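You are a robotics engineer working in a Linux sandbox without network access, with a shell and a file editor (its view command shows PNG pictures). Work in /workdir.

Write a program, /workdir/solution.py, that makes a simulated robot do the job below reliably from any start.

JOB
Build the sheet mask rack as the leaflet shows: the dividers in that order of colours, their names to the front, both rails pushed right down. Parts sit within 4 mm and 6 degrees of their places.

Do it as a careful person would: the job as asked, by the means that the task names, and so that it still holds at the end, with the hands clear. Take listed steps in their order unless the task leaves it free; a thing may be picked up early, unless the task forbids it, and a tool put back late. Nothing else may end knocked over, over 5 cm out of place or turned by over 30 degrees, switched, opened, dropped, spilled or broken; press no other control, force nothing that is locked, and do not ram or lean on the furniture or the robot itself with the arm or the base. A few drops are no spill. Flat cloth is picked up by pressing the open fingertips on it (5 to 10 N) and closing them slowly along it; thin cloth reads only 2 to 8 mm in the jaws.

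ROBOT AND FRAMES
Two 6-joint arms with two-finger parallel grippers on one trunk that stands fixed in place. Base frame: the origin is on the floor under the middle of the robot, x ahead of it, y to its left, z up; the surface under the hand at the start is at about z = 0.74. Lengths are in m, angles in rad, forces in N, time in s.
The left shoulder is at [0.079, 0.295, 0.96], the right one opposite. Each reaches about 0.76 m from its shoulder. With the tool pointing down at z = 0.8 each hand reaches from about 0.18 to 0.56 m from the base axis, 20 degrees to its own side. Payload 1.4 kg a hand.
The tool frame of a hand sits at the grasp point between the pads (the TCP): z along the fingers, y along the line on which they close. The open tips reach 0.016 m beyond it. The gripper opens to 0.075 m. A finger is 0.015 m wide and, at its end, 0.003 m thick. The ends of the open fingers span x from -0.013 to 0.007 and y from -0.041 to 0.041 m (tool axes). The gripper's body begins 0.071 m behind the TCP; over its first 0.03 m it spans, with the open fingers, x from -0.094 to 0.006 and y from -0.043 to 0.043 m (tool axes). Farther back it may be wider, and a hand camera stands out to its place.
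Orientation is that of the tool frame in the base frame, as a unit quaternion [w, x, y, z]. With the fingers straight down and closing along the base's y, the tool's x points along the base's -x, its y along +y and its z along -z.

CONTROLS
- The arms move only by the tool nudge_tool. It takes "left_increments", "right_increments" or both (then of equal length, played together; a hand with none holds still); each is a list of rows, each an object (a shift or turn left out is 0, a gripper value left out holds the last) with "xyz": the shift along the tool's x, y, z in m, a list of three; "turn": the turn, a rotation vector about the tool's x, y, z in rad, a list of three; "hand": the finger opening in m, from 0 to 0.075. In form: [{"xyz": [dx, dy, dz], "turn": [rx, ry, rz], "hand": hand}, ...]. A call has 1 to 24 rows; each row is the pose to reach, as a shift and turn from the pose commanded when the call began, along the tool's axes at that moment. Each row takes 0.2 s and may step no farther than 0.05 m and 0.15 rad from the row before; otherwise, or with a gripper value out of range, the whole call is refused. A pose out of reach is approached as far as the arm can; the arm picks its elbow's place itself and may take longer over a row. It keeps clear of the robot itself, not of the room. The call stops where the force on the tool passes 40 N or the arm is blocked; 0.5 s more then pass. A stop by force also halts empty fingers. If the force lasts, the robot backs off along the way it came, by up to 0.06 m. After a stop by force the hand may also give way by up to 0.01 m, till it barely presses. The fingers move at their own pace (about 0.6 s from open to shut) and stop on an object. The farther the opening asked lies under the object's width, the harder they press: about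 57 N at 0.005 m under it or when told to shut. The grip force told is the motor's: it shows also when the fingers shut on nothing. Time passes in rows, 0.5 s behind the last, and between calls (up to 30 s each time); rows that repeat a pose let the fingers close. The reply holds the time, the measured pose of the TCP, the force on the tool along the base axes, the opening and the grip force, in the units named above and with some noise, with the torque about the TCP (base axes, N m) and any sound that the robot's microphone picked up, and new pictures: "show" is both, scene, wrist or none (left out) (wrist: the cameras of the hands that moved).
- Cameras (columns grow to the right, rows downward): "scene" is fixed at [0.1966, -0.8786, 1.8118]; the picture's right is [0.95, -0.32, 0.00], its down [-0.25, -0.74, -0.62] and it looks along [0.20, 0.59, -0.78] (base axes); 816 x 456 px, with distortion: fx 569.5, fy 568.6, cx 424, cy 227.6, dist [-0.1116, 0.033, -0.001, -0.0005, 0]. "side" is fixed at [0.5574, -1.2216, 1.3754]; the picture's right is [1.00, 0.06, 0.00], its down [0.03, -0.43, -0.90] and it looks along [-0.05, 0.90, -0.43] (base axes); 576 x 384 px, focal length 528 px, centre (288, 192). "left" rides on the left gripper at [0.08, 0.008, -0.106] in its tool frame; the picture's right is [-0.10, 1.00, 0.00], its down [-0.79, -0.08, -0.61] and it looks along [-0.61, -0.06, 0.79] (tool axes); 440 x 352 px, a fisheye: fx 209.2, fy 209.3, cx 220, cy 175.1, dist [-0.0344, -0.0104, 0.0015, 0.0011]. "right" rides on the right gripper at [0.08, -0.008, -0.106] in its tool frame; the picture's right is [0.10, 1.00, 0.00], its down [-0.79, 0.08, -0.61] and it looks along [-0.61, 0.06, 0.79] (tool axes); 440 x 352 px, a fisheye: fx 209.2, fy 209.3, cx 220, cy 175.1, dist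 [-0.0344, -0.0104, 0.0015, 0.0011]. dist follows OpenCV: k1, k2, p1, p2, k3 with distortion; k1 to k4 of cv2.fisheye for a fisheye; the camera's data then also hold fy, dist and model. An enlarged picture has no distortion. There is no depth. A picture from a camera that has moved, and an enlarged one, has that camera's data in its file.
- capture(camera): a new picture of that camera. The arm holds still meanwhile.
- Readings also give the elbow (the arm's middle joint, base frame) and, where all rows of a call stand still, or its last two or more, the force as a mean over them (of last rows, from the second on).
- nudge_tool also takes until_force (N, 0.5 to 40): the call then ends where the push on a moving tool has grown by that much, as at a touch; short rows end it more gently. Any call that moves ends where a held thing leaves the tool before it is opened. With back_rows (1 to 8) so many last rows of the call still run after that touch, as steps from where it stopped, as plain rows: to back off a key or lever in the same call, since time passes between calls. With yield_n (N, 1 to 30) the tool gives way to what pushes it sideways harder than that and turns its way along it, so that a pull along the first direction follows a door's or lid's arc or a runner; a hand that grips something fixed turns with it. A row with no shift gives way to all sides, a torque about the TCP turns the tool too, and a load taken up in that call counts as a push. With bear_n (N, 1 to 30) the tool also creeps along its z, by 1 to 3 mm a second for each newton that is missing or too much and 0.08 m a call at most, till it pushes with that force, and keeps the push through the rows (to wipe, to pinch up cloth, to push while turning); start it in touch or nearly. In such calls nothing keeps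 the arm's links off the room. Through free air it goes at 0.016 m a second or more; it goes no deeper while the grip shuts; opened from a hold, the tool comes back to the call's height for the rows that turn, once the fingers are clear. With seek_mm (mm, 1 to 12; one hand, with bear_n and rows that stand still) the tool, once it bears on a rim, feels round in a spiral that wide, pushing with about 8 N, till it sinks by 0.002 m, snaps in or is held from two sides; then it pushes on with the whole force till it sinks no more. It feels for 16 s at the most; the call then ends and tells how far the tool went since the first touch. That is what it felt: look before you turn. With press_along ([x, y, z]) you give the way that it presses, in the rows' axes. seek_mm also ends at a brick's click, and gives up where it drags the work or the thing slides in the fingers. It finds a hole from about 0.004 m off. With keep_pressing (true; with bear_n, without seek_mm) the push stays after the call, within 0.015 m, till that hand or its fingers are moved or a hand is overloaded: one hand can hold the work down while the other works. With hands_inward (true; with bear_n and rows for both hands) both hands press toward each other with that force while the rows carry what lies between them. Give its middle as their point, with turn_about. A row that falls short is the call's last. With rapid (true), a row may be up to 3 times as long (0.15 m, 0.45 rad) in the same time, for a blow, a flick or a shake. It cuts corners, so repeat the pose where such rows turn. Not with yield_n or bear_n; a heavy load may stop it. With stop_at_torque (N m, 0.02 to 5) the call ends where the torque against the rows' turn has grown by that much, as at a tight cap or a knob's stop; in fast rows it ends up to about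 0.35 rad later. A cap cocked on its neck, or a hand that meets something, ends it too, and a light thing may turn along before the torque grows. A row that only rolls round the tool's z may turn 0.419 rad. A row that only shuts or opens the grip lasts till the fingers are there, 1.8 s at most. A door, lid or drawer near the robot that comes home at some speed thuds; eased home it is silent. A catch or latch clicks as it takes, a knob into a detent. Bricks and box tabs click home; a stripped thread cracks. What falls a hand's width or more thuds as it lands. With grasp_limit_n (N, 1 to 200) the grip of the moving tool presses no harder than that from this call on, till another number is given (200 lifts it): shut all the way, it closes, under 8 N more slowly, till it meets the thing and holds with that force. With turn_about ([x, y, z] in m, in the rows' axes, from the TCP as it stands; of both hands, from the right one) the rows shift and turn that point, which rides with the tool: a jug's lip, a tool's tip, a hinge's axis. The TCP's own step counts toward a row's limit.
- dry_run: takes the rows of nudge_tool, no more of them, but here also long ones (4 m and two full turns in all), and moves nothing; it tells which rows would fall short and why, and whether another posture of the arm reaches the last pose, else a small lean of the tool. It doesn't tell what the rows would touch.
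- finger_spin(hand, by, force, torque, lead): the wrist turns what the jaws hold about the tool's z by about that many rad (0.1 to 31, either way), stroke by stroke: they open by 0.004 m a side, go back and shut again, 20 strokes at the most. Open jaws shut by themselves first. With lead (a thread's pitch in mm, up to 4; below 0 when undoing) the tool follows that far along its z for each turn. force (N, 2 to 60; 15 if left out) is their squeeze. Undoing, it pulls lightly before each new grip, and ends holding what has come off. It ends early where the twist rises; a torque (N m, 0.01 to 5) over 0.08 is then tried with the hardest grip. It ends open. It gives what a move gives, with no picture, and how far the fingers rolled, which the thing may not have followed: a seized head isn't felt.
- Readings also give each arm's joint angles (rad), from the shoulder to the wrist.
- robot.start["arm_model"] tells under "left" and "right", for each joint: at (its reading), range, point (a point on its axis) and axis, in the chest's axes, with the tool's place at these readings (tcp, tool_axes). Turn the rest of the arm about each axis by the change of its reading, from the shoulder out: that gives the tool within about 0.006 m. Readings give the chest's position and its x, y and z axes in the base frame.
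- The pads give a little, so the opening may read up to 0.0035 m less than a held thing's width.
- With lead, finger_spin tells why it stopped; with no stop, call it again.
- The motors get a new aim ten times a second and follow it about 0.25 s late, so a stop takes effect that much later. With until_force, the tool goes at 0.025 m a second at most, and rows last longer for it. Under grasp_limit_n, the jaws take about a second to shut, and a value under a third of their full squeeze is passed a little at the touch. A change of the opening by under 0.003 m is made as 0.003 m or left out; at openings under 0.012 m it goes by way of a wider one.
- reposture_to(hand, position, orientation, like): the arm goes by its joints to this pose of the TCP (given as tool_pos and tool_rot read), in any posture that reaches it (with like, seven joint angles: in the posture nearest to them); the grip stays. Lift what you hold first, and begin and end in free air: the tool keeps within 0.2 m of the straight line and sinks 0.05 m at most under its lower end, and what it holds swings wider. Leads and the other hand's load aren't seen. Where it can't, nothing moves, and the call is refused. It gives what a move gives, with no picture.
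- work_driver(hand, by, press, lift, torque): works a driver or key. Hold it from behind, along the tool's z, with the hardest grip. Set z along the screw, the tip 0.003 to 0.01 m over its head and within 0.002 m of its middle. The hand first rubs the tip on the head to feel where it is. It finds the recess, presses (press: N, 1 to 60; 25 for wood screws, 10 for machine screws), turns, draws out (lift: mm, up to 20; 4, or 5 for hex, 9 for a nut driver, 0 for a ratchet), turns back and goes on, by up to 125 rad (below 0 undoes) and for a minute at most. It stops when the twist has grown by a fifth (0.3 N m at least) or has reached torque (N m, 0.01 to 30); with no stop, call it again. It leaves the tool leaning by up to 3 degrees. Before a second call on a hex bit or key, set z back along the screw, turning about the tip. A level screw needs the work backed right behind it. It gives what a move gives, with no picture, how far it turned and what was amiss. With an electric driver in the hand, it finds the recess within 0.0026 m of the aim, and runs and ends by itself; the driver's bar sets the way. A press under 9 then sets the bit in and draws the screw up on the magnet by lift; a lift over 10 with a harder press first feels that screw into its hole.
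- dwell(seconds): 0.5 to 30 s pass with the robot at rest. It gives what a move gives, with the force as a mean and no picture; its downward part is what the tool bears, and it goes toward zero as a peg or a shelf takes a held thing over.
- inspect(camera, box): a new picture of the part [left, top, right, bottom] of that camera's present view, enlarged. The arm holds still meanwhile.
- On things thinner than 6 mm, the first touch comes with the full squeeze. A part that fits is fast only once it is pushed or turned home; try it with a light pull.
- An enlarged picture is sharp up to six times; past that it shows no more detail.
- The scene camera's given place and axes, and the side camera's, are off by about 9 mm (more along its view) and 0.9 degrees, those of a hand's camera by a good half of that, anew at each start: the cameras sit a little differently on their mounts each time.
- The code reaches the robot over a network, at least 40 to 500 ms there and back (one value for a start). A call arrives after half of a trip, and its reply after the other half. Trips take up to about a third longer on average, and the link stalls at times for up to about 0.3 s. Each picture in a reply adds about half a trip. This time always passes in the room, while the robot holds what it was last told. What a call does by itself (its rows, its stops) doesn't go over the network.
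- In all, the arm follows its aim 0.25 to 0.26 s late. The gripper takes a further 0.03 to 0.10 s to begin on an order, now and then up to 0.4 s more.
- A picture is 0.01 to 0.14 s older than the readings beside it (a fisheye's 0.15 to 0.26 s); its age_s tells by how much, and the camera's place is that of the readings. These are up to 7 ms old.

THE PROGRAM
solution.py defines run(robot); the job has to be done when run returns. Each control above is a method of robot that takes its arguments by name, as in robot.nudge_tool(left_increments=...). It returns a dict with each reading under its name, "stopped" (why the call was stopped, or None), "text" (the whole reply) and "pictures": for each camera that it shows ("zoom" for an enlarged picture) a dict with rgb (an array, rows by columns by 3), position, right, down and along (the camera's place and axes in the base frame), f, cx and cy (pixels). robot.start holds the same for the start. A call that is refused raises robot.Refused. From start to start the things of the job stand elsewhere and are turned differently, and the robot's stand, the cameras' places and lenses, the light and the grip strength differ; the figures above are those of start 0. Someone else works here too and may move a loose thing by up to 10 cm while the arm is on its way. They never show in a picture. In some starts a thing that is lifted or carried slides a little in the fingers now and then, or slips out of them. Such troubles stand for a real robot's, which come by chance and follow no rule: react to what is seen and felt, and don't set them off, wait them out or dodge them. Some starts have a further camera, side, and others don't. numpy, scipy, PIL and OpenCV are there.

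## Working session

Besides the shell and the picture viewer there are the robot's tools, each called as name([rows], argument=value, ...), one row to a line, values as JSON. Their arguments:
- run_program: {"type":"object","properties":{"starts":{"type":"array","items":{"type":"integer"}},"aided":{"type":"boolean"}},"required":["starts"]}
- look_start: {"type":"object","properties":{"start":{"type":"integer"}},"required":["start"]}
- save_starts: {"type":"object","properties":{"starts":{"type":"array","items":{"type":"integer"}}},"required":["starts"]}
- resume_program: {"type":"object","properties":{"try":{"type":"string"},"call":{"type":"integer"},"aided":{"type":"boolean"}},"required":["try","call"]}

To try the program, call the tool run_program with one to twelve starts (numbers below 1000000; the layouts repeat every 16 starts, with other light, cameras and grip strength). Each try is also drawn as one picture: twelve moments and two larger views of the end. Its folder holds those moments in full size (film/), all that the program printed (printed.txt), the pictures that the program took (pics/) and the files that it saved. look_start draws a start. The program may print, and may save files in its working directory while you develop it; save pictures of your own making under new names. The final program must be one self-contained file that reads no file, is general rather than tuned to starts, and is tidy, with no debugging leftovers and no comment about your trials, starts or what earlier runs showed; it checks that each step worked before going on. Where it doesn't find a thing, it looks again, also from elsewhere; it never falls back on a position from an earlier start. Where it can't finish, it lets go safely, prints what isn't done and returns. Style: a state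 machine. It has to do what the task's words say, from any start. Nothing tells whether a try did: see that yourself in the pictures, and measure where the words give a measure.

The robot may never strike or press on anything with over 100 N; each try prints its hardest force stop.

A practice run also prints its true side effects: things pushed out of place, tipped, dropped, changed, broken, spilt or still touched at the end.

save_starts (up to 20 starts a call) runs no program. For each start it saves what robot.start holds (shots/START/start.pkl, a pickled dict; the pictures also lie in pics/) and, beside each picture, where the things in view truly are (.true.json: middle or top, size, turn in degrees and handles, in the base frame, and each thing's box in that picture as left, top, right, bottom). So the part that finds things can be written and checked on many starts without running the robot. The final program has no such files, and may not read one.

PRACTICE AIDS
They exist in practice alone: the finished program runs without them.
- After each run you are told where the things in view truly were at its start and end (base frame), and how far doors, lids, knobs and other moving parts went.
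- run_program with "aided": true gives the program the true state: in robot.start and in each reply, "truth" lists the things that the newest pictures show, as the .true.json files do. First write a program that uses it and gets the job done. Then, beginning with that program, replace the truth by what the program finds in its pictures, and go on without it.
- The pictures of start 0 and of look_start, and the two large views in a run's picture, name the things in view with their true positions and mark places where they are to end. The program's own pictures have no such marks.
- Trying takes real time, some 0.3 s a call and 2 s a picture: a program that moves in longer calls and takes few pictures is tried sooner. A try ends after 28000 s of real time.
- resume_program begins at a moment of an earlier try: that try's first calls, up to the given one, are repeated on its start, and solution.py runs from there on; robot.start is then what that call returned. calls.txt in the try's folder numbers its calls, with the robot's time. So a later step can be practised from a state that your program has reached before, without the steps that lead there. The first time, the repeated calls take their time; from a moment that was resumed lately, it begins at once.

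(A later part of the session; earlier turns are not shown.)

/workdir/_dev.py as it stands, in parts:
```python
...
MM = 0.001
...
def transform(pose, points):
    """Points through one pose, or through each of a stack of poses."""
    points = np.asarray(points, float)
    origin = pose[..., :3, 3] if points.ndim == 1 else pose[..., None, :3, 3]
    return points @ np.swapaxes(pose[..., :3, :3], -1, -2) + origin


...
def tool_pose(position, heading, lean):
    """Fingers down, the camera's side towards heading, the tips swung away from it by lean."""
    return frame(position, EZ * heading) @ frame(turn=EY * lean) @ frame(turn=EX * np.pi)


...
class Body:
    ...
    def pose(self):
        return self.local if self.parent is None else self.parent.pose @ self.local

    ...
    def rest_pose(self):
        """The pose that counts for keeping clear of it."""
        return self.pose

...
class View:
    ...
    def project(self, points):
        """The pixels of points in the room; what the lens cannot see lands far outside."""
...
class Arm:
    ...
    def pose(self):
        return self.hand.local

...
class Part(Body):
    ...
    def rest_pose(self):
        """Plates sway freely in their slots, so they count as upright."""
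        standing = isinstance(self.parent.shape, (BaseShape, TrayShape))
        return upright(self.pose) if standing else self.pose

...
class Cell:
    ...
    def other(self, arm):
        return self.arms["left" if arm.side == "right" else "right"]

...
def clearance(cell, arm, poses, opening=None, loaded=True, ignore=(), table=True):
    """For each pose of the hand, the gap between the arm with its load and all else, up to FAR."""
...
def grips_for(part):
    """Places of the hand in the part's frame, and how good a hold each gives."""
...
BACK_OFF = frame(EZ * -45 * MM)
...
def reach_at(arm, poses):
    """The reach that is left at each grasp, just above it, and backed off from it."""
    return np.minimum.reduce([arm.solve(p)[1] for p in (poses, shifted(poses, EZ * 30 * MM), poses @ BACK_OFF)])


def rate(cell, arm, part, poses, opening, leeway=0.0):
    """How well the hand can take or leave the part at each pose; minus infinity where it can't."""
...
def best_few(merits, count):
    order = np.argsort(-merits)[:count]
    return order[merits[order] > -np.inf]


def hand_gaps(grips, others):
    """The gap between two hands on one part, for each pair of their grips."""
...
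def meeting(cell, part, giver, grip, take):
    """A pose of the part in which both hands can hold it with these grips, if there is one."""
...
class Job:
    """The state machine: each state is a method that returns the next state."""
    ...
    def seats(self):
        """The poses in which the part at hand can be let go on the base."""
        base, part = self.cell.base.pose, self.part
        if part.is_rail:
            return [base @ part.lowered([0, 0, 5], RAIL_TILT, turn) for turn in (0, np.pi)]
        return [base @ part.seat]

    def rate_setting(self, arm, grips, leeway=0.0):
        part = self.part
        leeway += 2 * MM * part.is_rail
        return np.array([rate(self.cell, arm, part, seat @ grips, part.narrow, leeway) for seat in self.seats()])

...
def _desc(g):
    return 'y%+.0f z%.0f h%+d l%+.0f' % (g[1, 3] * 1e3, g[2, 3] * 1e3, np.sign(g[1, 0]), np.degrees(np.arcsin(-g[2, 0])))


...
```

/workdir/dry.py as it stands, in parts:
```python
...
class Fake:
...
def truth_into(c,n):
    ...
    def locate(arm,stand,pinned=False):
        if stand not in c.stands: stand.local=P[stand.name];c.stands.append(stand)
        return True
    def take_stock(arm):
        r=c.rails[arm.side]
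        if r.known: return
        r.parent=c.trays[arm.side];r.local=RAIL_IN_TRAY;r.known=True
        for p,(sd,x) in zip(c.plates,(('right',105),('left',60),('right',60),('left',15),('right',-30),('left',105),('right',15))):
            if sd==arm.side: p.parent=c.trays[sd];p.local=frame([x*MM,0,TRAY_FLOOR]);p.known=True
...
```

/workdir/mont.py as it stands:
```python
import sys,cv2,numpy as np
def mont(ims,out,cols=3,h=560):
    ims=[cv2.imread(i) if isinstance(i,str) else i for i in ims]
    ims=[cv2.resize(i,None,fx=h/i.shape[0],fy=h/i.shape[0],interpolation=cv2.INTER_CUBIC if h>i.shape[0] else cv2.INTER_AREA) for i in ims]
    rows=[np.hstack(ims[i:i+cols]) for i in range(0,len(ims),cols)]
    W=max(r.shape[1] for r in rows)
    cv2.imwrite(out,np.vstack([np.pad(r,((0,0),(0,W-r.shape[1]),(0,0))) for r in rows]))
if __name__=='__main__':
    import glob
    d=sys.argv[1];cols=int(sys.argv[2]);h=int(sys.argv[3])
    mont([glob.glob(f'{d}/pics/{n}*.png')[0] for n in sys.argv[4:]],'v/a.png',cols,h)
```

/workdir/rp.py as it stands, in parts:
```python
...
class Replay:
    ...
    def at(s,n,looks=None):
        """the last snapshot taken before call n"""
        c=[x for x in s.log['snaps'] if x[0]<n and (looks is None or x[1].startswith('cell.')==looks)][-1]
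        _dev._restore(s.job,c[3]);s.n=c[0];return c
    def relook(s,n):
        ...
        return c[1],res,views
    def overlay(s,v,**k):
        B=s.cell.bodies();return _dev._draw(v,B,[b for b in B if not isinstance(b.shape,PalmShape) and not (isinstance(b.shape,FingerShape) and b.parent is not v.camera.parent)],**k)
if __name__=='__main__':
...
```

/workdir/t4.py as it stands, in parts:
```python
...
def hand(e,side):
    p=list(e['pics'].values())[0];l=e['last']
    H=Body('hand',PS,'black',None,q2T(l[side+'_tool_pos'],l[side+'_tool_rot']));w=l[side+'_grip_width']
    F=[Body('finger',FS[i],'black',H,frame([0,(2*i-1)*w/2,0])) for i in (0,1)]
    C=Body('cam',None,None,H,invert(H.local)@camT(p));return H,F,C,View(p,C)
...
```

View /workdir/v/a.png

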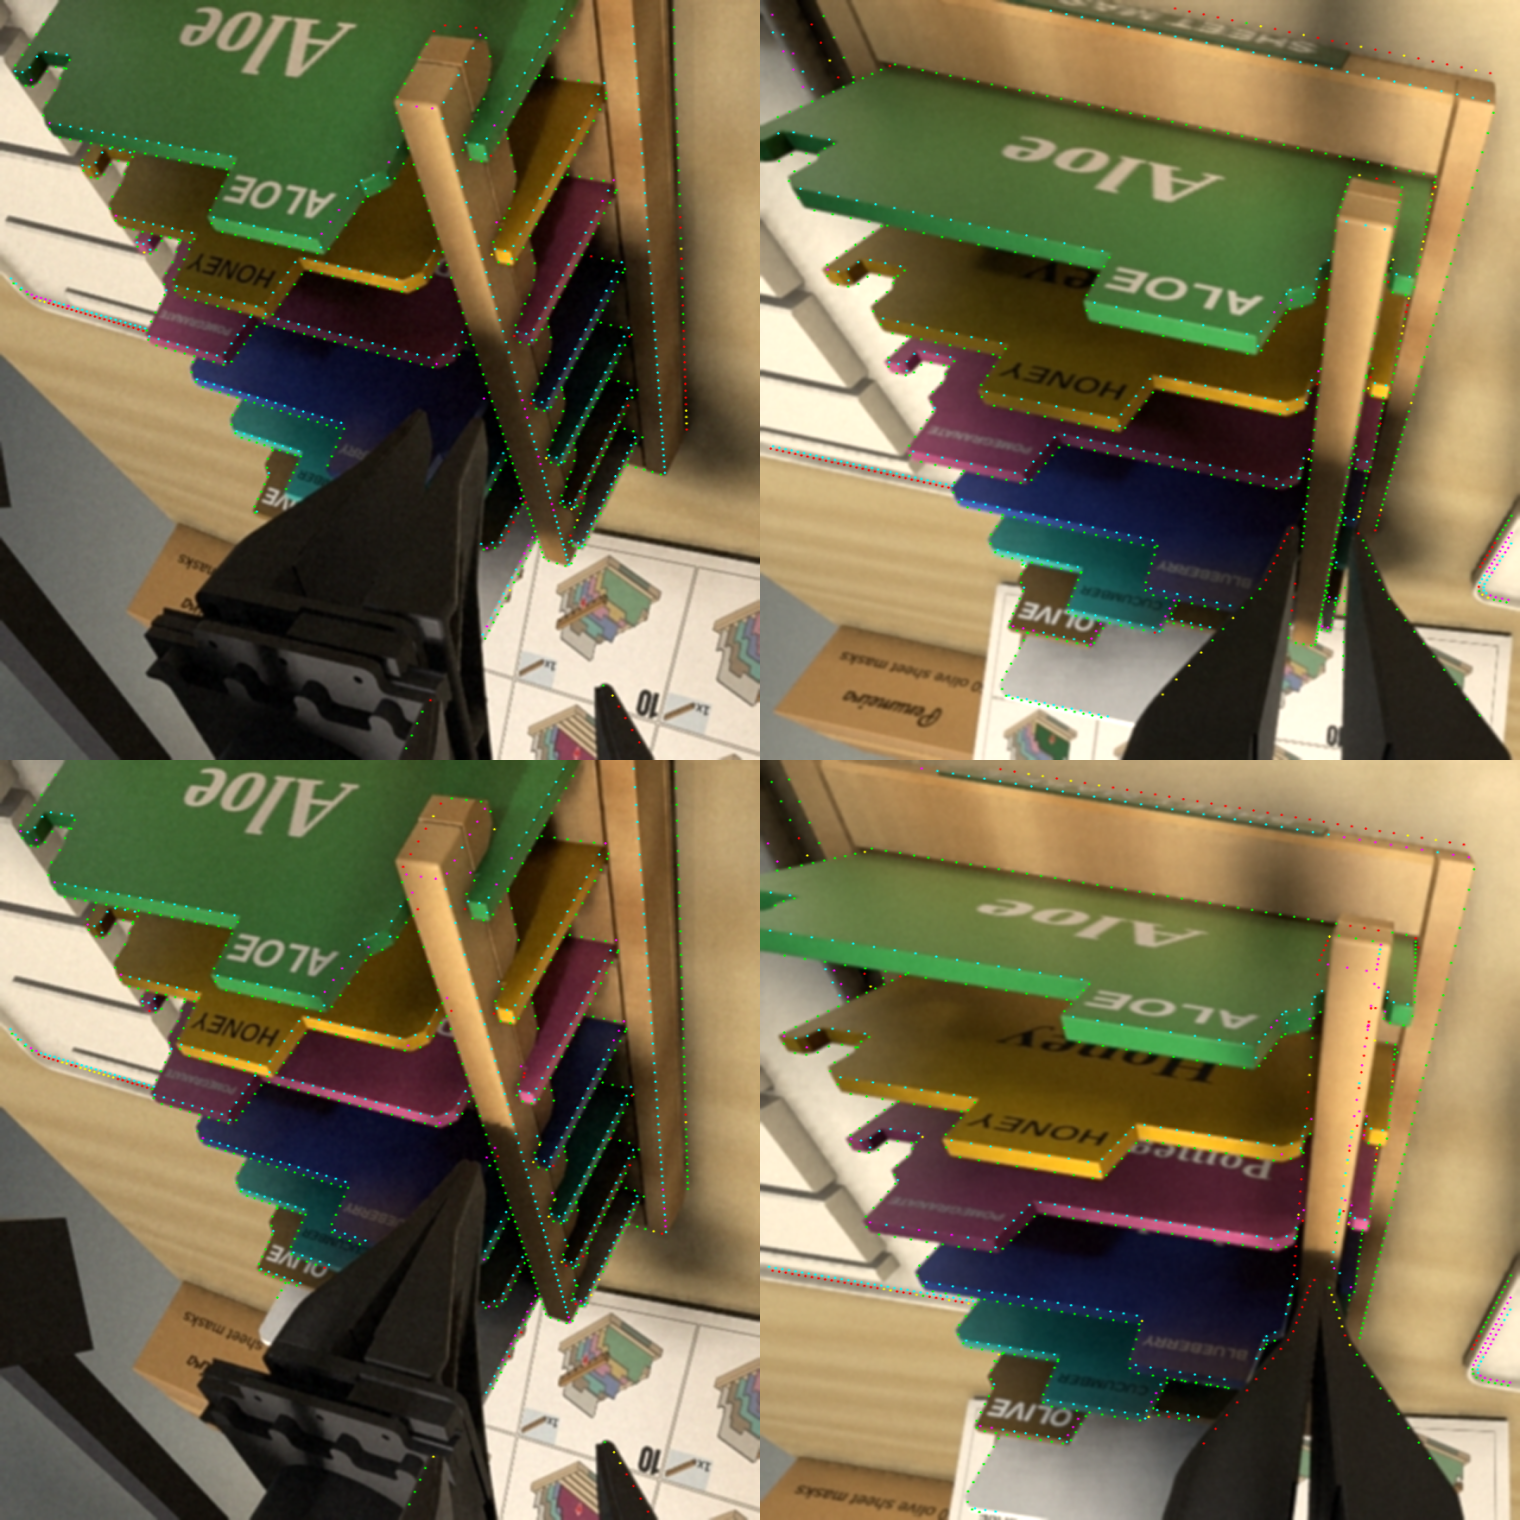

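```bash
cd /workdir
python3 - <<'E'
from rp import *
R=Replay('015');ims=[]
for n in (270,291):
    name,res,views=R.relook(n)
    v=views[0];rail=R.cell.rails['left']
    for e in (-90,90):
        c=v.project(transform(rail.pose,[0,e*MM,11*MM]))
        im=R.overlay(v,s=8)
        x,y=(c*8).astype(int);im=np.pad(im,((300,300),(300,300),(0,0)))
        ims.append(im[max(y,0):y+600,max(x,0):x+600])
mont(ims,'v/a.png',2,600)
E
```

```text
Traceback (most recent call last):
  File "<stdin>", line 4, in <module>
  File "/workdir/rp.py", line 32, in relook
    c=s.at(n,True);O=_dev._objects(s.job)
  File "/workdir/rp.py", line 29, in at
    c=[x for x in s.log['snaps'] if x[0]<n and (looks is None or x[1].startswith('cell.')==looks)][-1]
      ~~~~~~~~~~~~~~~~~~~~~~~~~~~~~~~~~~~~~~~~~~~~~~~~~~~~~~~~~~~~~~~~~~~~~~~~~~~~~~~~~~~~~~~~~~~~^^^^
IndexError: list index out of range
```

View /workdir/v/a.png

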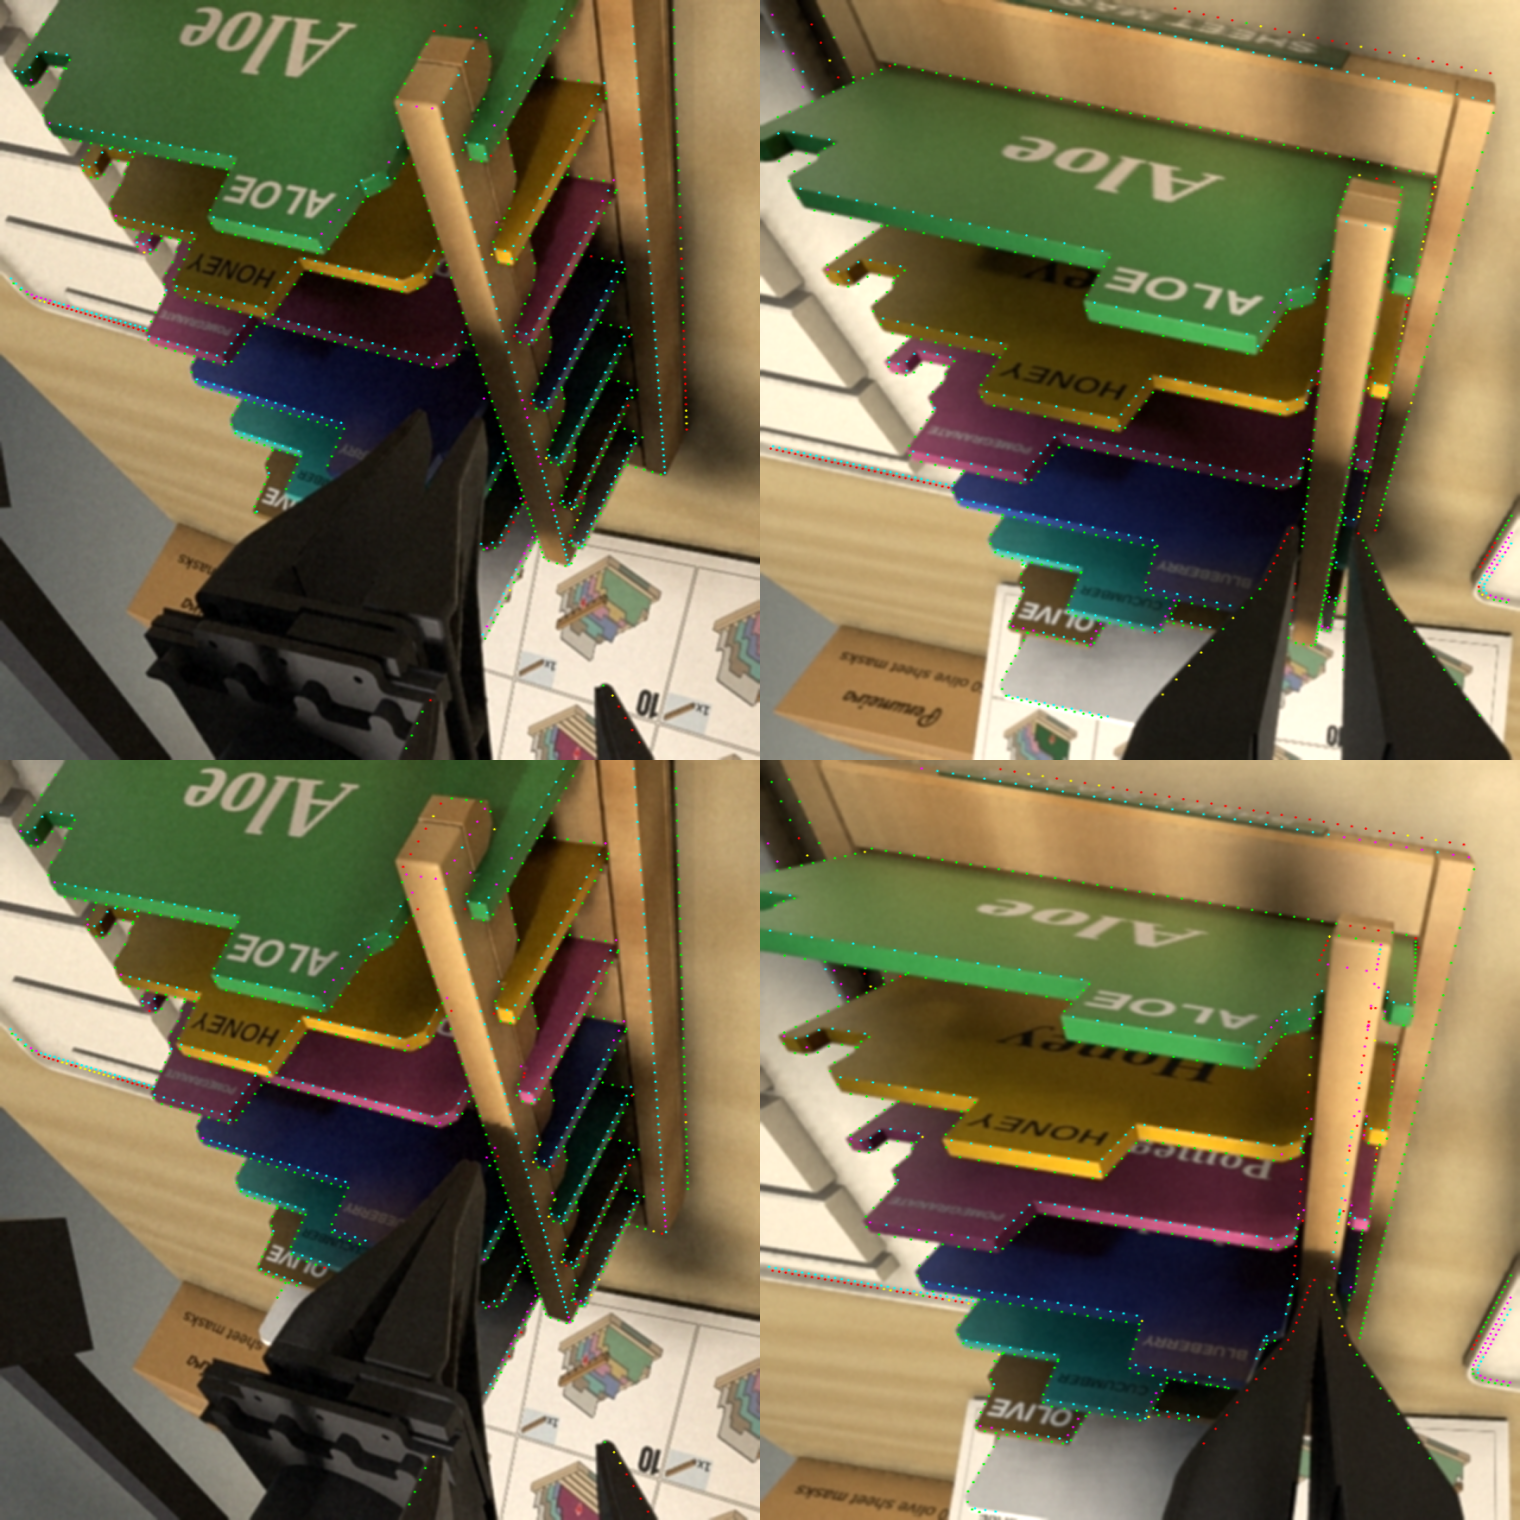

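```bash
cd /workdir && grep -n "take_stock" runs/013_start0/trace.txt | head; python3 - <<'E'
from rp import *
R=Replay('013_start0');ims=[]
ns=[s[0] for s in R.log['snaps'] if s[1]=='cell.take_stock']
for n,side in zip(ns,('right','left')):
    R.at(n+3,False) if 0 else None
    name,res,views=R.relook(n+1)
    v=views[0];rail=R.cell.rails[side]
    for e in (-80,80):
        c=v.project(transform(rail.pose,[0,e*MM,11*MM]))
        im=R.overlay(v,s=8)
        x,y=(c*8).astype(int);im=np.pad(im,((300,300),(300,300),(0,0)))
        ims.append(im[max(y,0)+100:y+500,max(x,0):x+600])
mont(ims,'v/b.png',2,450)
E
```

```text
5:      7 take_stock - Rhand 0.8/0.2
9:      14 take_stock - Lhand 1.8/0.4Traceback (most recent call last):
  File "<stdin>", line 10, in <module>
TypeError: Replay.overlay() got multiple values for argument 's'
```

View /workdir/v/b.png

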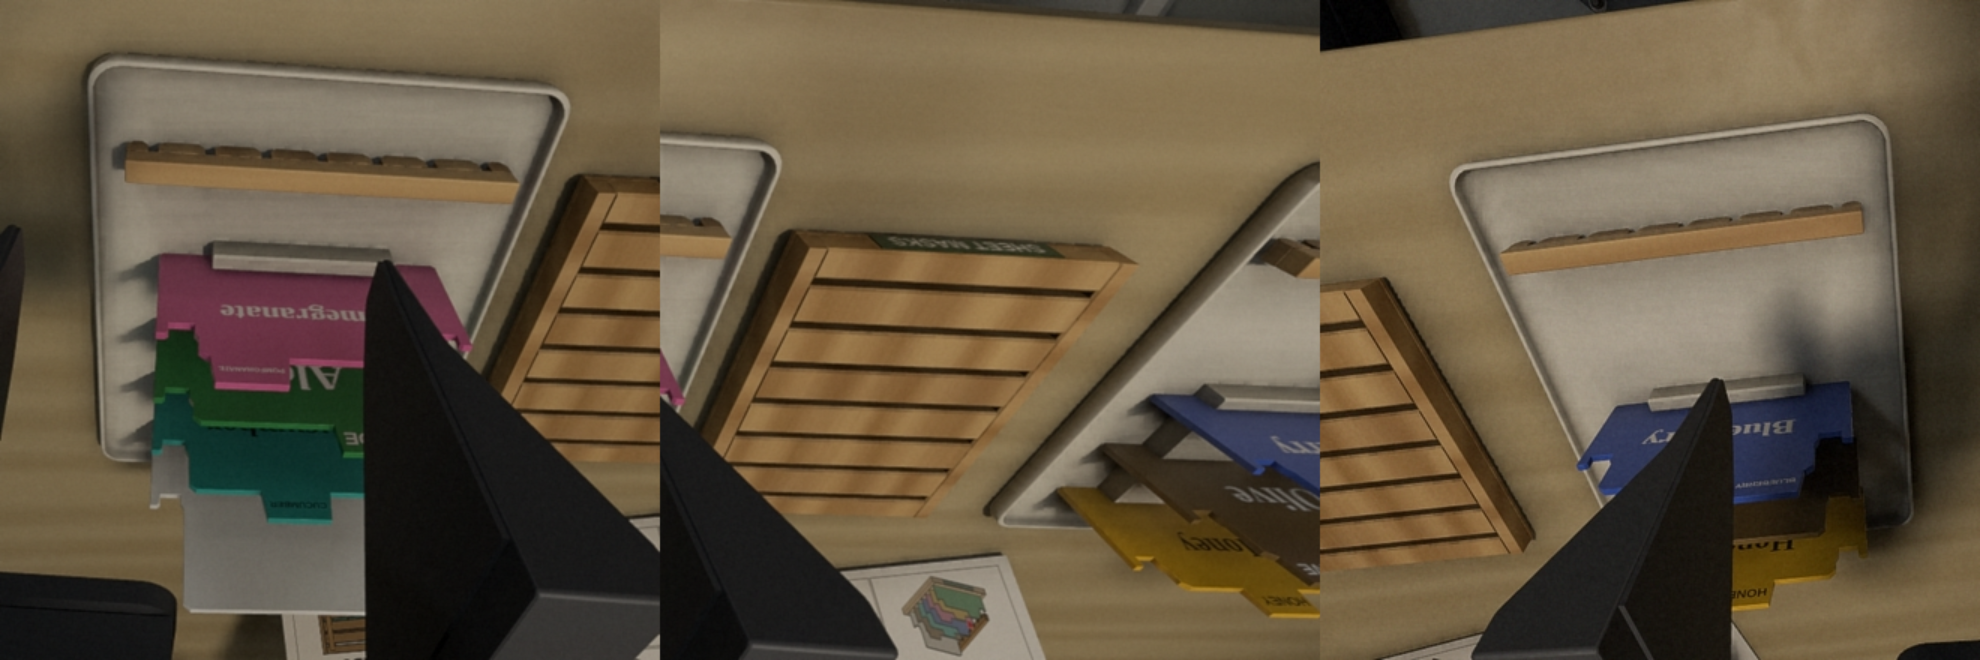

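```bash
cd /workdir && sed -i 's/def overlay(s,v,\*\*k):/def overlay(self,v,**k):/; s/B=s.cell.bodies();return _dev._draw/B=self.cell.bodies();return _dev._draw/' rp.py && rm -f v/b.png && python3 - <<'E'
from rp import *
R=Replay('013_start0');ims=[]
ns=[s[0] for s in R.log['snaps'] if s[1]=='cell.take_stock']
for n,side in zip(ns,('right','left')):
    name,res,views=R.relook(n+1)
    v=views[0];rail=R.cell.rails[side]
    for e in (-80,80):
        c=v.project(transform(rail.pose,[0,e*MM,11*MM]))
        im=R.overlay(v,s=8)
        x,y=(c*8).astype(int);im=np.pad(im,((300,300),(300,300),(0,0)))
        ims.append(im[max(y,0)+130:y+470,max(x,0):x+600])
mont(ims,'v/b.png',2,340)
E
```

```text
(no output)
```

View /workdir/v/b.png

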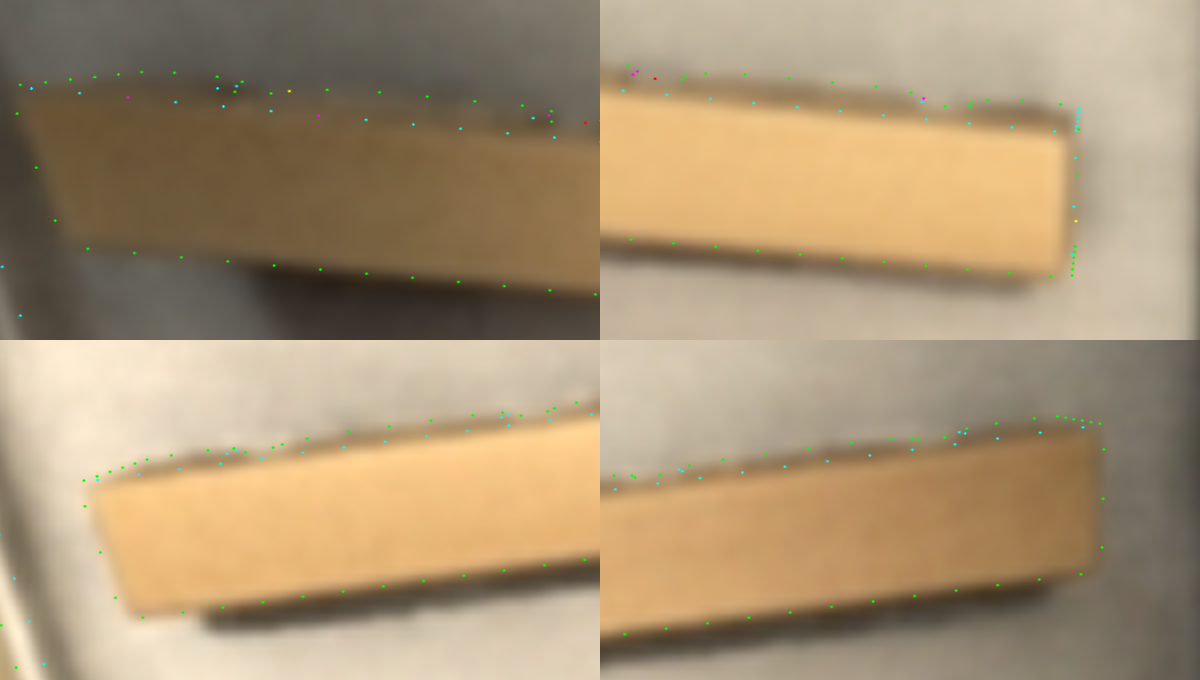

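```bash
cd /workdir && (python3 dry.py 0 1 2 3 4 5 6 7 > /tmp/d1.txt 2>&1 & python3 dry.py 8 9 10 11 12 13 14 15 > /tmp/d2.txt 2>&1; wait); cat /tmp/d1.txt /tmp/d2.txt | grep -E "===|PICK|ALIGN|^[a-z_]+:|!!|Error" | awk '/===/{printf "\n%s ",$3;next} /PICK/{printf "| %s%s %s>",substr($5,1,4),substr($6,1,1),substr($7,1,1);next} /ALIGN/{printf "%s ",substr($7,1,1);next} {printf " ** %s",$0}'
```

```text
0 | backp r>r | olivd l>r | cucud r>r | blued r>r | pomed r>r | honed l>l | aloed r>r | leftr r>r | righr r>r 
1 | backp r>r | olivd l>r | cucud r>r | blued r>r | pomed r>r | honed l>l | aloed r>r | leftr r>r | righr r>r 
2  ** plan: no plan
3 | backp r>r | olivd l>r | cucud r>r | blued l>r | pomed r>r | honed l>l | aloed r>r | leftr l>l | righr r>r 
4  ** plan: no plan
5 | backp r>r | olivd l>r | cucud r>r | blued l>r | pomed r>r  ** plan: no plan
6  ** plan: no plan
7  **    !! out of reach left -0.0014908483577881146 ** plan: no plan
8  ** plan: no plan
9  ** plan: no plan
10 | backp r>r | olivd l>r | cucud r>r | blued l>r | pomed r>r | honed l>l | aloed r>r | leftr r>r | righr r>r 
11 | backp r>r | olivd l>r | cucud r>r | blued l>r | pomed r>r | honed l>l | aloed r>r | leftr r>r | righr r>r 
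12  ** plan: no plan
13 | backp r>r | olivd l>r | cucud r>r | blued l>l | pomed r>r | honed l>l | aloed r> ** IndexError: list index out of range
```

```bash
cd /workdir && tail -12 /tmp/d2.txt | cut -c1-160; cat > t14.py <<'E'
from dry import *
import dry
for n in map(int,sys.argv[1:]):
    f=Fake(n);job=f.job=Job(f);c=job.cell;truth_into(c,n)
    for a in c.arms.values():
        c.locate(a,c.base);c.locate(a,c.trays[a.side]);c.take_stock(a);a.hand.local=tool_pose([0.31,a.sign*0.36,0.98],np.pi,0)
    out=[]
    for p in c.plates:
        job.part=p;g,h=grips_for(p)
        ok=h>0.3
        g=g[ok]
        res=[]
        for where,poses,op in (('P',p.rest_pose@g,p.wide),('S',job.seats()[0]@g,p.narrow)):
            best=-1
            for a in c.arms.values():
                r=reach_at(a,poses);i=np.argsort(-r)[:60];i=i[r[i]>-.08]
                if not len(i): continue
                o=c.other(a)
                gap=np.minimum(*(clearance(c,a,poses[i]@s,op,False,[p,o.hand,*o.fingers]) for s in (np.eye(4),BACK_OFF)))
                if (gap>3*MM).any(): best=max(best,r[i][gap>3*MM].max())
            res.append('%3.0f'%(best/MM) if best<.03 else '  .')
        out.append(p.name[:3]+' '+'/'.join(res))
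        p.parent=c.base;p.local=p.seat
    print('%2d'%n,' '.join(out),flush=True)
E
(python3 t14.py 0 1 2 3 4 5 6 7 > /tmp/d1.txt 2>&1 & python3 t14.py 8 9 10 11 12 13 14 15 > /tmp/d2.txt 2>&1; wait); cat /tmp/d1.txt /tmp/d2.txt
```

```text
Traceback (most recent call last):
  File "/workdir/dry.py", line 54, in <module>
    job.run()
    ~~~~~~~^^
  File "/workdir/_dev.py", line 1262, in run
    state = state()
  File "/workdir/_dev.py", line 1594, in state
    return inner(*a, **k)
  File "/workdir/_dev.py", line 1436, in approach
    self.travel(watcher, poses[0])
                         ~~~~~^^^
IndexError: list index out of range
 0 bac  29/  . oli   ./  . cuc   ./  . blu   ./  . pom   ./  . hon   ./  . alo   ./  .
 1 bac   ./  . oli   ./  . cuc   ./  . blu   ./  . pom   ./  . hon   ./  . alo   ./  .
 2 bac  25/ 27 oli   ./  . cuc   ./  . blu   ./  . pom   ./  . hon   ./  . alo   ./  .
 3 bac  27/  . oli   ./  . cuc   ./  . blu   ./  . pom   ./  . hon   ./  . alo   ./  .
 4 bac  12/  . oli   ./  . cuc   ./  . blu   ./  . pom   ./  . hon   ./  . alo   ./  .
 5 bac   ./  . oli   ./  . cuc   ./  . blu   ./  . pom   ./  . hon   ./  . alo   ./  .
 6 bac -28/  4 oli  29/  . cuc   ./  . blu   ./  . pom   ./  . hon -14/  . alo   ./  .
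 7 bac   ./ 12 oli   ./  . cuc   ./  . blu   ./  . pom   ./  . hon  -4/  . alo   ./  .
 8 bac   9/  4 oli   ./ 28 cuc   ./  . blu   ./  . pom   ./  . hon   ./  . alo   ./  .
 9 bac   5/ 29 oli   ./  . cuc   ./  . blu   ./  . pom   ./  . hon   ./  . alo   ./  .
10 bac  18/  . oli   ./  . cuc   ./  . blu   ./  . pom   ./  . hon   ./  . alo   ./  .
11 bac   ./  . oli   ./  . cuc   ./  . blu   ./  . pom   ./  . hon   ./  . alo   ./  .
12 bac   9/-21 oli   ./-1000 cuc   ./  . blu   ./  . pom   ./  . hon   ./  . alo   ./  .
13 bac   ./  . oli   ./  . cuc   ./  . blu   ./  . pom   ./  . hon   ./  . alo   ./  .
14 bac  11/  . oli   ./  . cuc   ./  . blu   ./  . pom   ./  . hon   4/  . alo   ./  .
15 bac -14/  . oli   ./  . cuc   ./  . blu   ./  . pom   ./  . hon   ./  . alo   ./  .
```

```bash
cd /workdir && cat > t15.py <<'E'
from dry import *
n=int(sys.argv[1]);k=int(sys.argv[2])
f=Fake(n);job=f.job=Job(f);c=job.cell;truth_into(c,n)
for a in c.arms.values():
    c.locate(a,c.base);c.locate(a,c.trays[a.side]);c.take_stock(a);a.hand.local=tool_pose([0.31,a.sign*0.36,0.98],np.pi,0)
for p in c.plates[:k]: p.parent=c.base;p.local=p.seat
p=job.part=c.parts[k];g,h=grips_for(p);print(len(g),c.base.pose[:2,3],p.pose[:2,3])
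for a in c.arms.values():
    t=time.time();P=h+rate(c,a,p,p.rest_pose@g,p.wide);S=h+job.rate_setting(a,g).max(0)
    print(a.side,'%.1fs'%(time.time()-t),'pick',(P>-9).sum(),[_dev._desc(g[i])+' %.1f'%P[i] for i in best_few(P,5)])
    print(a.side,'set',(S>-9).sum(),[_dev._desc(g[i])+' %.1f'%S[i] for i in best_few(S,5)])
    a.P,a.S=P,S
for a in c.arms.values():
    o=c.other(a);pi=best_few(a.P,200);ti=best_few(o.S,200)
    if len(pi) and len(ti):
        t=time.time();G=hand_gaps(g[pi],g[ti]);print(a.side,'pairs',G.shape,(G>.035).sum(),(G>.025).sum(),G.max(),'%.1fs'%(time.time()-t))
        pr=np.argwhere(G>.035);pr=pr[np.argsort(-(a.P[pi][pr[:,0]]+o.S[ti][pr[:,1]]))]
        for i,j in pr[:200:20]: print('  ',i,j,_dev._desc(g[pi[i]]),_dev._desc(g[ti[j]]),meeting(c,p,a,g[pi[i]],g[ti[j]]) is not None)
E
python3 t15.py 5 5; python3 t15.py 2 0
```

```text
220 [ 0.436 -0.168] [0.4718 0.2091]
right 0.2s pick 0 []
350 [ 0.473 -0.174] [ 0.5833 -0.414 ]Traceback (most recent call last):
  File "/workdir/t15.py", line 11, in <module>
    print(a.side,'set',(S>-9).sum(),[_dev._desc(g[i])+' %.1f'%S[i] for i in best_few(S,5)])
                                     ^^^^
NameError: name '_dev' is not defined
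Traceback (most recent call last):
  File "/workdir/t15.py", line 10, in <module>
    print(a.side,'%.1fs'%(time.time()-t),'pick',(P>-9).sum(),[_dev._desc(g[i])+' %.1f'%P[i] for i in best_few(P,5)])
                                                              ^^^^
NameError: name '_dev' is not defined
```

```bash
cd /workdir && sed -i 's/^from dry import \*/from dry import *\nimport _dev/' t15.py && python3 t15.py 5 5; python3 t15.py 2 0
```

```text
220 [ 0.436 -0.168] [0.4718 0.2091]
right 0.2s pick 0 []
right set 99 ['y+0 z66 h-1 l-15 1.6', 'y+0 z66 h-1 l-0 1.6', 'y+0 z56 h-1 l-0 1.5', 'y+15 z56 h-1 l-0 1.5', 'y+15 z66 h-1 l-0 1.3']
left 0.2s pick 181 ['y+0 z66 h+1 l-15 1.7', 'y+0 z66 h-1 l-15 1.7', 'y+0 z56 h-1 l-15 1.7', 'y+0 z56 h+1 l-15 1.7', 'y+0 z56 h-1 l-30 1.6']
left set 13 ['y+0 z66 h+1 l+30 0.5', 'y+15 z56 h+1 l+30 0.5', 'y+0 z56 h+1 l+30 0.4', 'y+30 z56 h+1 l+30 0.3', 'y+15 z66 h+1 l+30 0.3']
left pairs (181, 99) 64 136 0.05517462876167669 1.2s
   25 45 y+30 z46 h-1 l-45 y-45 z56 h+1 l-30 True
   158 45 y+45 z66 h-1 l-45 y-45 z56 h+1 l-30 True
   158 79 y+45 z66 h-1 l-45 y-45 z66 h+1 l-45 True
   131 98 y+30 z66 h-1 l-45 y-45 z56 h-1 l+30 True
350 [ 0.473 -0.174] [ 0.5833 -0.414 ]
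right 0.1s pick 43 ['y+15 z96 h-1 l-45 1.1', 'y+15 z96 h-1 l-30 1.0', 'y+30 z56 h-1 l-45 1.0', 'y+30 z66 h-1 l-45 1.0', 'y+30 z76 h-1 l-45 0.9']
right set 56 ['y-15 z96 h+1 l-30 1.2', 'y-15 z96 h+1 l-45 1.1', 'y-30 z86 h+1 l-30 1.1', 'y+0 z96 h+1 l-15 1.1', 'y-15 z96 h+1 l-15 1.0']
left 0.0s pick 0 []
left set 0 []
```

```bash
cd /workdir && sed -n 10,75p runs/013_start0/trace.txt | cut -c1-190
```

```text
 14 t11 cpu9 NEXT_PART   
 14 t11 cpu9 PLAN back plate  
 14 t11 cpu9 PICK back plate right y+15 z86 h+1 l-0
      18 look ok Rtray 1.1/0.0 Rhand 3.9/0.7 [r 567 0.95]
      20 look ok Rtray 1.2/0.2 Rhand 0.4/0.1 [r 413 0.94]
 24 t35 cpu10 CARRY back plate right y+15 z87 h+1 l+0
 24 t35 cpu10 APPROACH back plate right y+15 z87 h+1 l+0
 26 t45 cpu12 ALIGN back plate right y+15 z87 h+1 l+0
      28 look ok base 1.0/0.2 Rhand 4.9/1.1 Lhand 4.0/1.6 load 1.9/0.4 [l 227 0.99] (89 0.95) [r 466 0.98] (65 0.94) off [-27.13   0.78  41.67  -0.49   1.44  -0.55]
      32 look ok base 0.2/0.0 Rhand 0.8/0.3 Lhand 0.6/0.2 load 0.2/0.1 [l 264 0.99] (78 0.92) [r 462 0.93] (64 0.94) off [ 0.41 -4.02 22.73 -3.19 -0.31 -0.18]
      35 look ok base 0.1/0.0 Rhand 0.3/0.1 Lhand 0.4/0.1 load 0.2/0.0 [l 266 0.99] (78 0.92) [r 461 0.93] (64 0.94) off [ 0.65 -2.68 23.7  -3.24 -0.34 -0.04]
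      39 look ok base 0.3/0.0 Rhand 0.8/0.2 Lhand 0.1/0.0 load 0.3/0.1 [l 263 0.99] (78 0.92) [r 463 0.91] (64 0.94) off [-0.24 -2.27 22.79 -3.3   0.16 -0.08]
 39 t56 cpu13 INSERT back plate right y+13 z87 h+1 l+0
      42 look ok base 0.6/0.0 Rhand 0.9/0.2 Lhand 0.4/0.3 load 0.3/0.1 [l 251 0.96] (54 0.90) [r 450 0.93] (42 0.88) off [-0.17  0.48 -0.31  0.14 -0.19 -0.24]
 42 t60 cpu14 RELEASE back plate right y+13 z87 h+1 l+0
      47 look ok base 0.4/0.0 Rhand 0.5/0.3 Lhand 0.6/0.2 [l 313 0.96] [r 581 0.93] off [-0.52  0.02 -2.03  0.02 -1.09 -0.09]
 47 t66 cpu14 NEXT_PART back plate right 
 47 t66 cpu14 PLAN olive divider right 
 47 t66 cpu15 PICK olive divider left y+30 z56 h-1 l-45
      51 look ok Ltray 1.3/0.1 Lhand 2.5/0.3 [l 597 0.97]
      53 look ok Ltray 1.7/0.0 Lhand 1.3/0.3 [l 494 0.98]
 56 t86 cpu16 CARRY olive divider left y+30 z55 h-1 l-45
 56 t86 cpu16 HAND_OVER olive divider left y+30 z55 h-1 l-45
      60 look_at_load ok Lhand 5.0/0.6 load 0.2/0.4 (91 0.97)
      63 look_at_load ok Lhand 2.3/0.3 load 0.3/0.1 (82 0.90)
      65 look_at_load ok Lhand 0.6/0.1 load 0.1/0.1 (79 0.91)
 70 t115 cpu19 CARRY olive divider right y-45 z96 h+1 l-30
 70 t115 cpu19 APPROACH olive divider right y-45 z96 h+1 l-30
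 73 t126 cpu20 ALIGN olive divider right y-45 z96 h+1 l-30
      75 look ok base 0.3/0.1 Rhand 3.3/0.7 Lhand 0.6/0.4 load 0.7/0.7 [l 354 0.97] (112 0.95) [r 579 0.95] (91 0.92) off [-24.12  -5.4   46.3   -0.44   0.46  -0.62]
      79 look ok base 0.2/0.0 Rhand 1.0/0.2 Lhand 0.3/0.1 load 0.6/0.3 [l 383 0.97] (101 0.93) [r 549 0.93] (88 0.90) off [ 0.46  2.69 22.97  3.04 -0.13  0.22]
      82 look ok base 0.1/0.0 Rhand 0.3/0.1 Lhand 0.1/0.1 load 0.2/0.0 [l 383 0.97] (101 0.95) [r 549 0.93] (88 0.92) off [ 0.55  2.66 23.05  3.09 -0.13  0.2 ]
      86 look ok base 0.1/0.0 Rhand 0.2/0.1 Lhand 0.3/0.0 load 0.1/0.0 [l 382 0.97] (103 0.94) [r 551 0.93] (89 0.90) off [ 0.04  2.64 22.72  3.04 -0.11 -0.28]
 86 t137 cpu22 INSERT olive divider right y-44 z96 h+1 l-30
      89 look ok base 0.3/0.0 Rhand 2.4/0.3 Lhand 0.3/0.2 load 0.3/0.2 [l 387 0.98] (78 0.92) [r 574 0.92] (60 0.87) off [ 0.24  0.58  1.19  1.03 -0.01  0.07]
 89 t142 cpu23 RELEASE olive divider right y-44 z96 h+1 l-30
      94 look ok base 0.9/0.1 Rhand 4.3/0.6 Lhand 0.8/0.1 [l 476 0.91] [r 644 0.88] off [ 0.52 -0.2  -0.44  0.06  0.52  0.  ]
 94 t147 cpu24 NEXT_PART olive divider right 
 94 t147 cpu24 PLAN cucumber divider right 
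 94 t147 cpu24 PICK cucumber divider right y+0 z76 h-1 l-0
      99 look ok Rtray 0.9/0.2 Rhand 1.1/0.8 [r 540 0.95]
      101 look ok Rtray 1.2/0.2 Rhand 0.7/0.3 [r 416 0.93]
104 t172 cpu26 CARRY cucumber divider right y+0 z75 h-1 l-0
104 t172 cpu26 APPROACH cucumber divider right y+0 z75 h-1 l-0
110 t196 cpu28 ALIGN cucumber divider right y+0 z75 h-1 l-0
      112 look ok base 1.1/0.1 Rhand 0.9/0.3 Lhand 0.7/0.5 load 2.5/0.5 [l 337 0.97] (98 0.92) [r 557 0.86] (65 0.92) off [-26.19  -0.76  41.35  -0.3    0.4   -0.3 ]
      115 look ok base 0.4/0.0 Rhand 0.5/0.3 Lhand 0.4/0.2 load 0.7/0.8 [l 400 0.95] (95 0.92) [r 550 0.82] (65 0.88) off [-0.11  1.55 23.6   3.18 -0.01  0.03]
      119 look ok base 0.4/0.0 Rhand 1.6/0.3 Lhand 0.5/0.2 load 1.2/0.6 [l 396 0.96] (90 0.92) [r 531 0.83] (65 0.94) off [ 0.25 -2.3  22.88 -3.31  0.38 -0.18]
      123 look ok base 0.4/0.0 Rhand 1.3/0.3 Lhand 0.4/0.1 load 0.9/0.2 [l 391 0.96] (94 0.92) [r 550 0.82] (64 0.87) off [-1.47  1.33 21.97  2.82 -0.18 -0.07]
      127 look ok base 0.3/0.0 Rhand 1.2/0.4 Lhand 0.4/0.1 load 0.8/0.3 [l 399 0.94] (95 0.90) [r 548 0.83] (64 0.88) off [ 0.45  3.65 23.82  3.4   0.16  0.3 ]
      130 look ok base 0.1/0.0 Rhand 1.8/0.4 Lhand 0.3/0.1 load 1.2/0.5 [l 399 0.96] (90 0.90) [r 526 0.83] (65 0.91) off [ 0.53 -2.81 22.21 -2.8   0.3  -0.13]
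131 t218 cpu32 INSERT cucumber divider right y-0 z76 h-1 l-0
      134 look ok base 0.3/0.0 Rhand 0.5/0.2 Lhand 0.1/0.2 load 0.5/0.3 [l 392 0.97] (63 0.92) [r 504 0.83] (40 0.95) off [-0.29 -0.32 -0.36  0.18 -0.32  0.3 ]
134 t221 cpu33 RELEASE cucumber divider right y-0 z76 h-1 l-0
      139 look ok base 0.4/0.0 Rhand 1.4/0.5 Lhand 0.3/0.2 [l 499 0.96] [r 590 0.82] off [-0.24 -0.34 -0.72  0.18 -0.52  0.15]
139 t227 cpu34 NEXT_PART cucumber divider right 
139 t227 cpu34 PLAN blueberry divider right 
139 t227 cpu34 PICK blueberry divider right y-30 z66 h-1 l+30
      144 look ok Ltray 2.2/0.1 Rhand 4.7/1.0 [r 404 0.90]
      146 look ok Ltray 1.0/0.1 Rhand 1.0/0.2 [r 307 0.88]
149 t251 cpu35 CARRY blueberry divider right y-30 z66 h-1 l+30
149 t251 cpu35 APPROACH blueberry divider right y-30 z66 h-1 l+30
153 t266 cpu36 ALIGN blueberry divider right y-30 z66 h-1 l+30
      155 look ok base 0.8/0.1 Rhand 1.7/0.8 Lhand 1.2/0.3 load 2.4/1.0 [l 311 0.95] (115 0.95) [r 528 0.90] (72 0.85) off [-24.2   -4.07  43.76   0.91   0.9    0.27]
      159 look ok base 0.4/0.1 Rhand 2.1/0.4 Lhand 0.3/0.1 load 0.7/0.4 [l 344 0.94] (107 0.94) [r 495 0.87] (70 0.91) off [-3.01  3.46 21.91  2.78 -0.19  0.2 ]
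      163 look ok base 0.1/0.0 Rhand 0.5/0.0 Lhand 0.1/0.1 load 0.5/0.3 [l 350 0.94] (107 0.94) [r 504 0.87] (71 0.90) off [-0.15  1.79 23.5   3.15  0.52  0.15]
```

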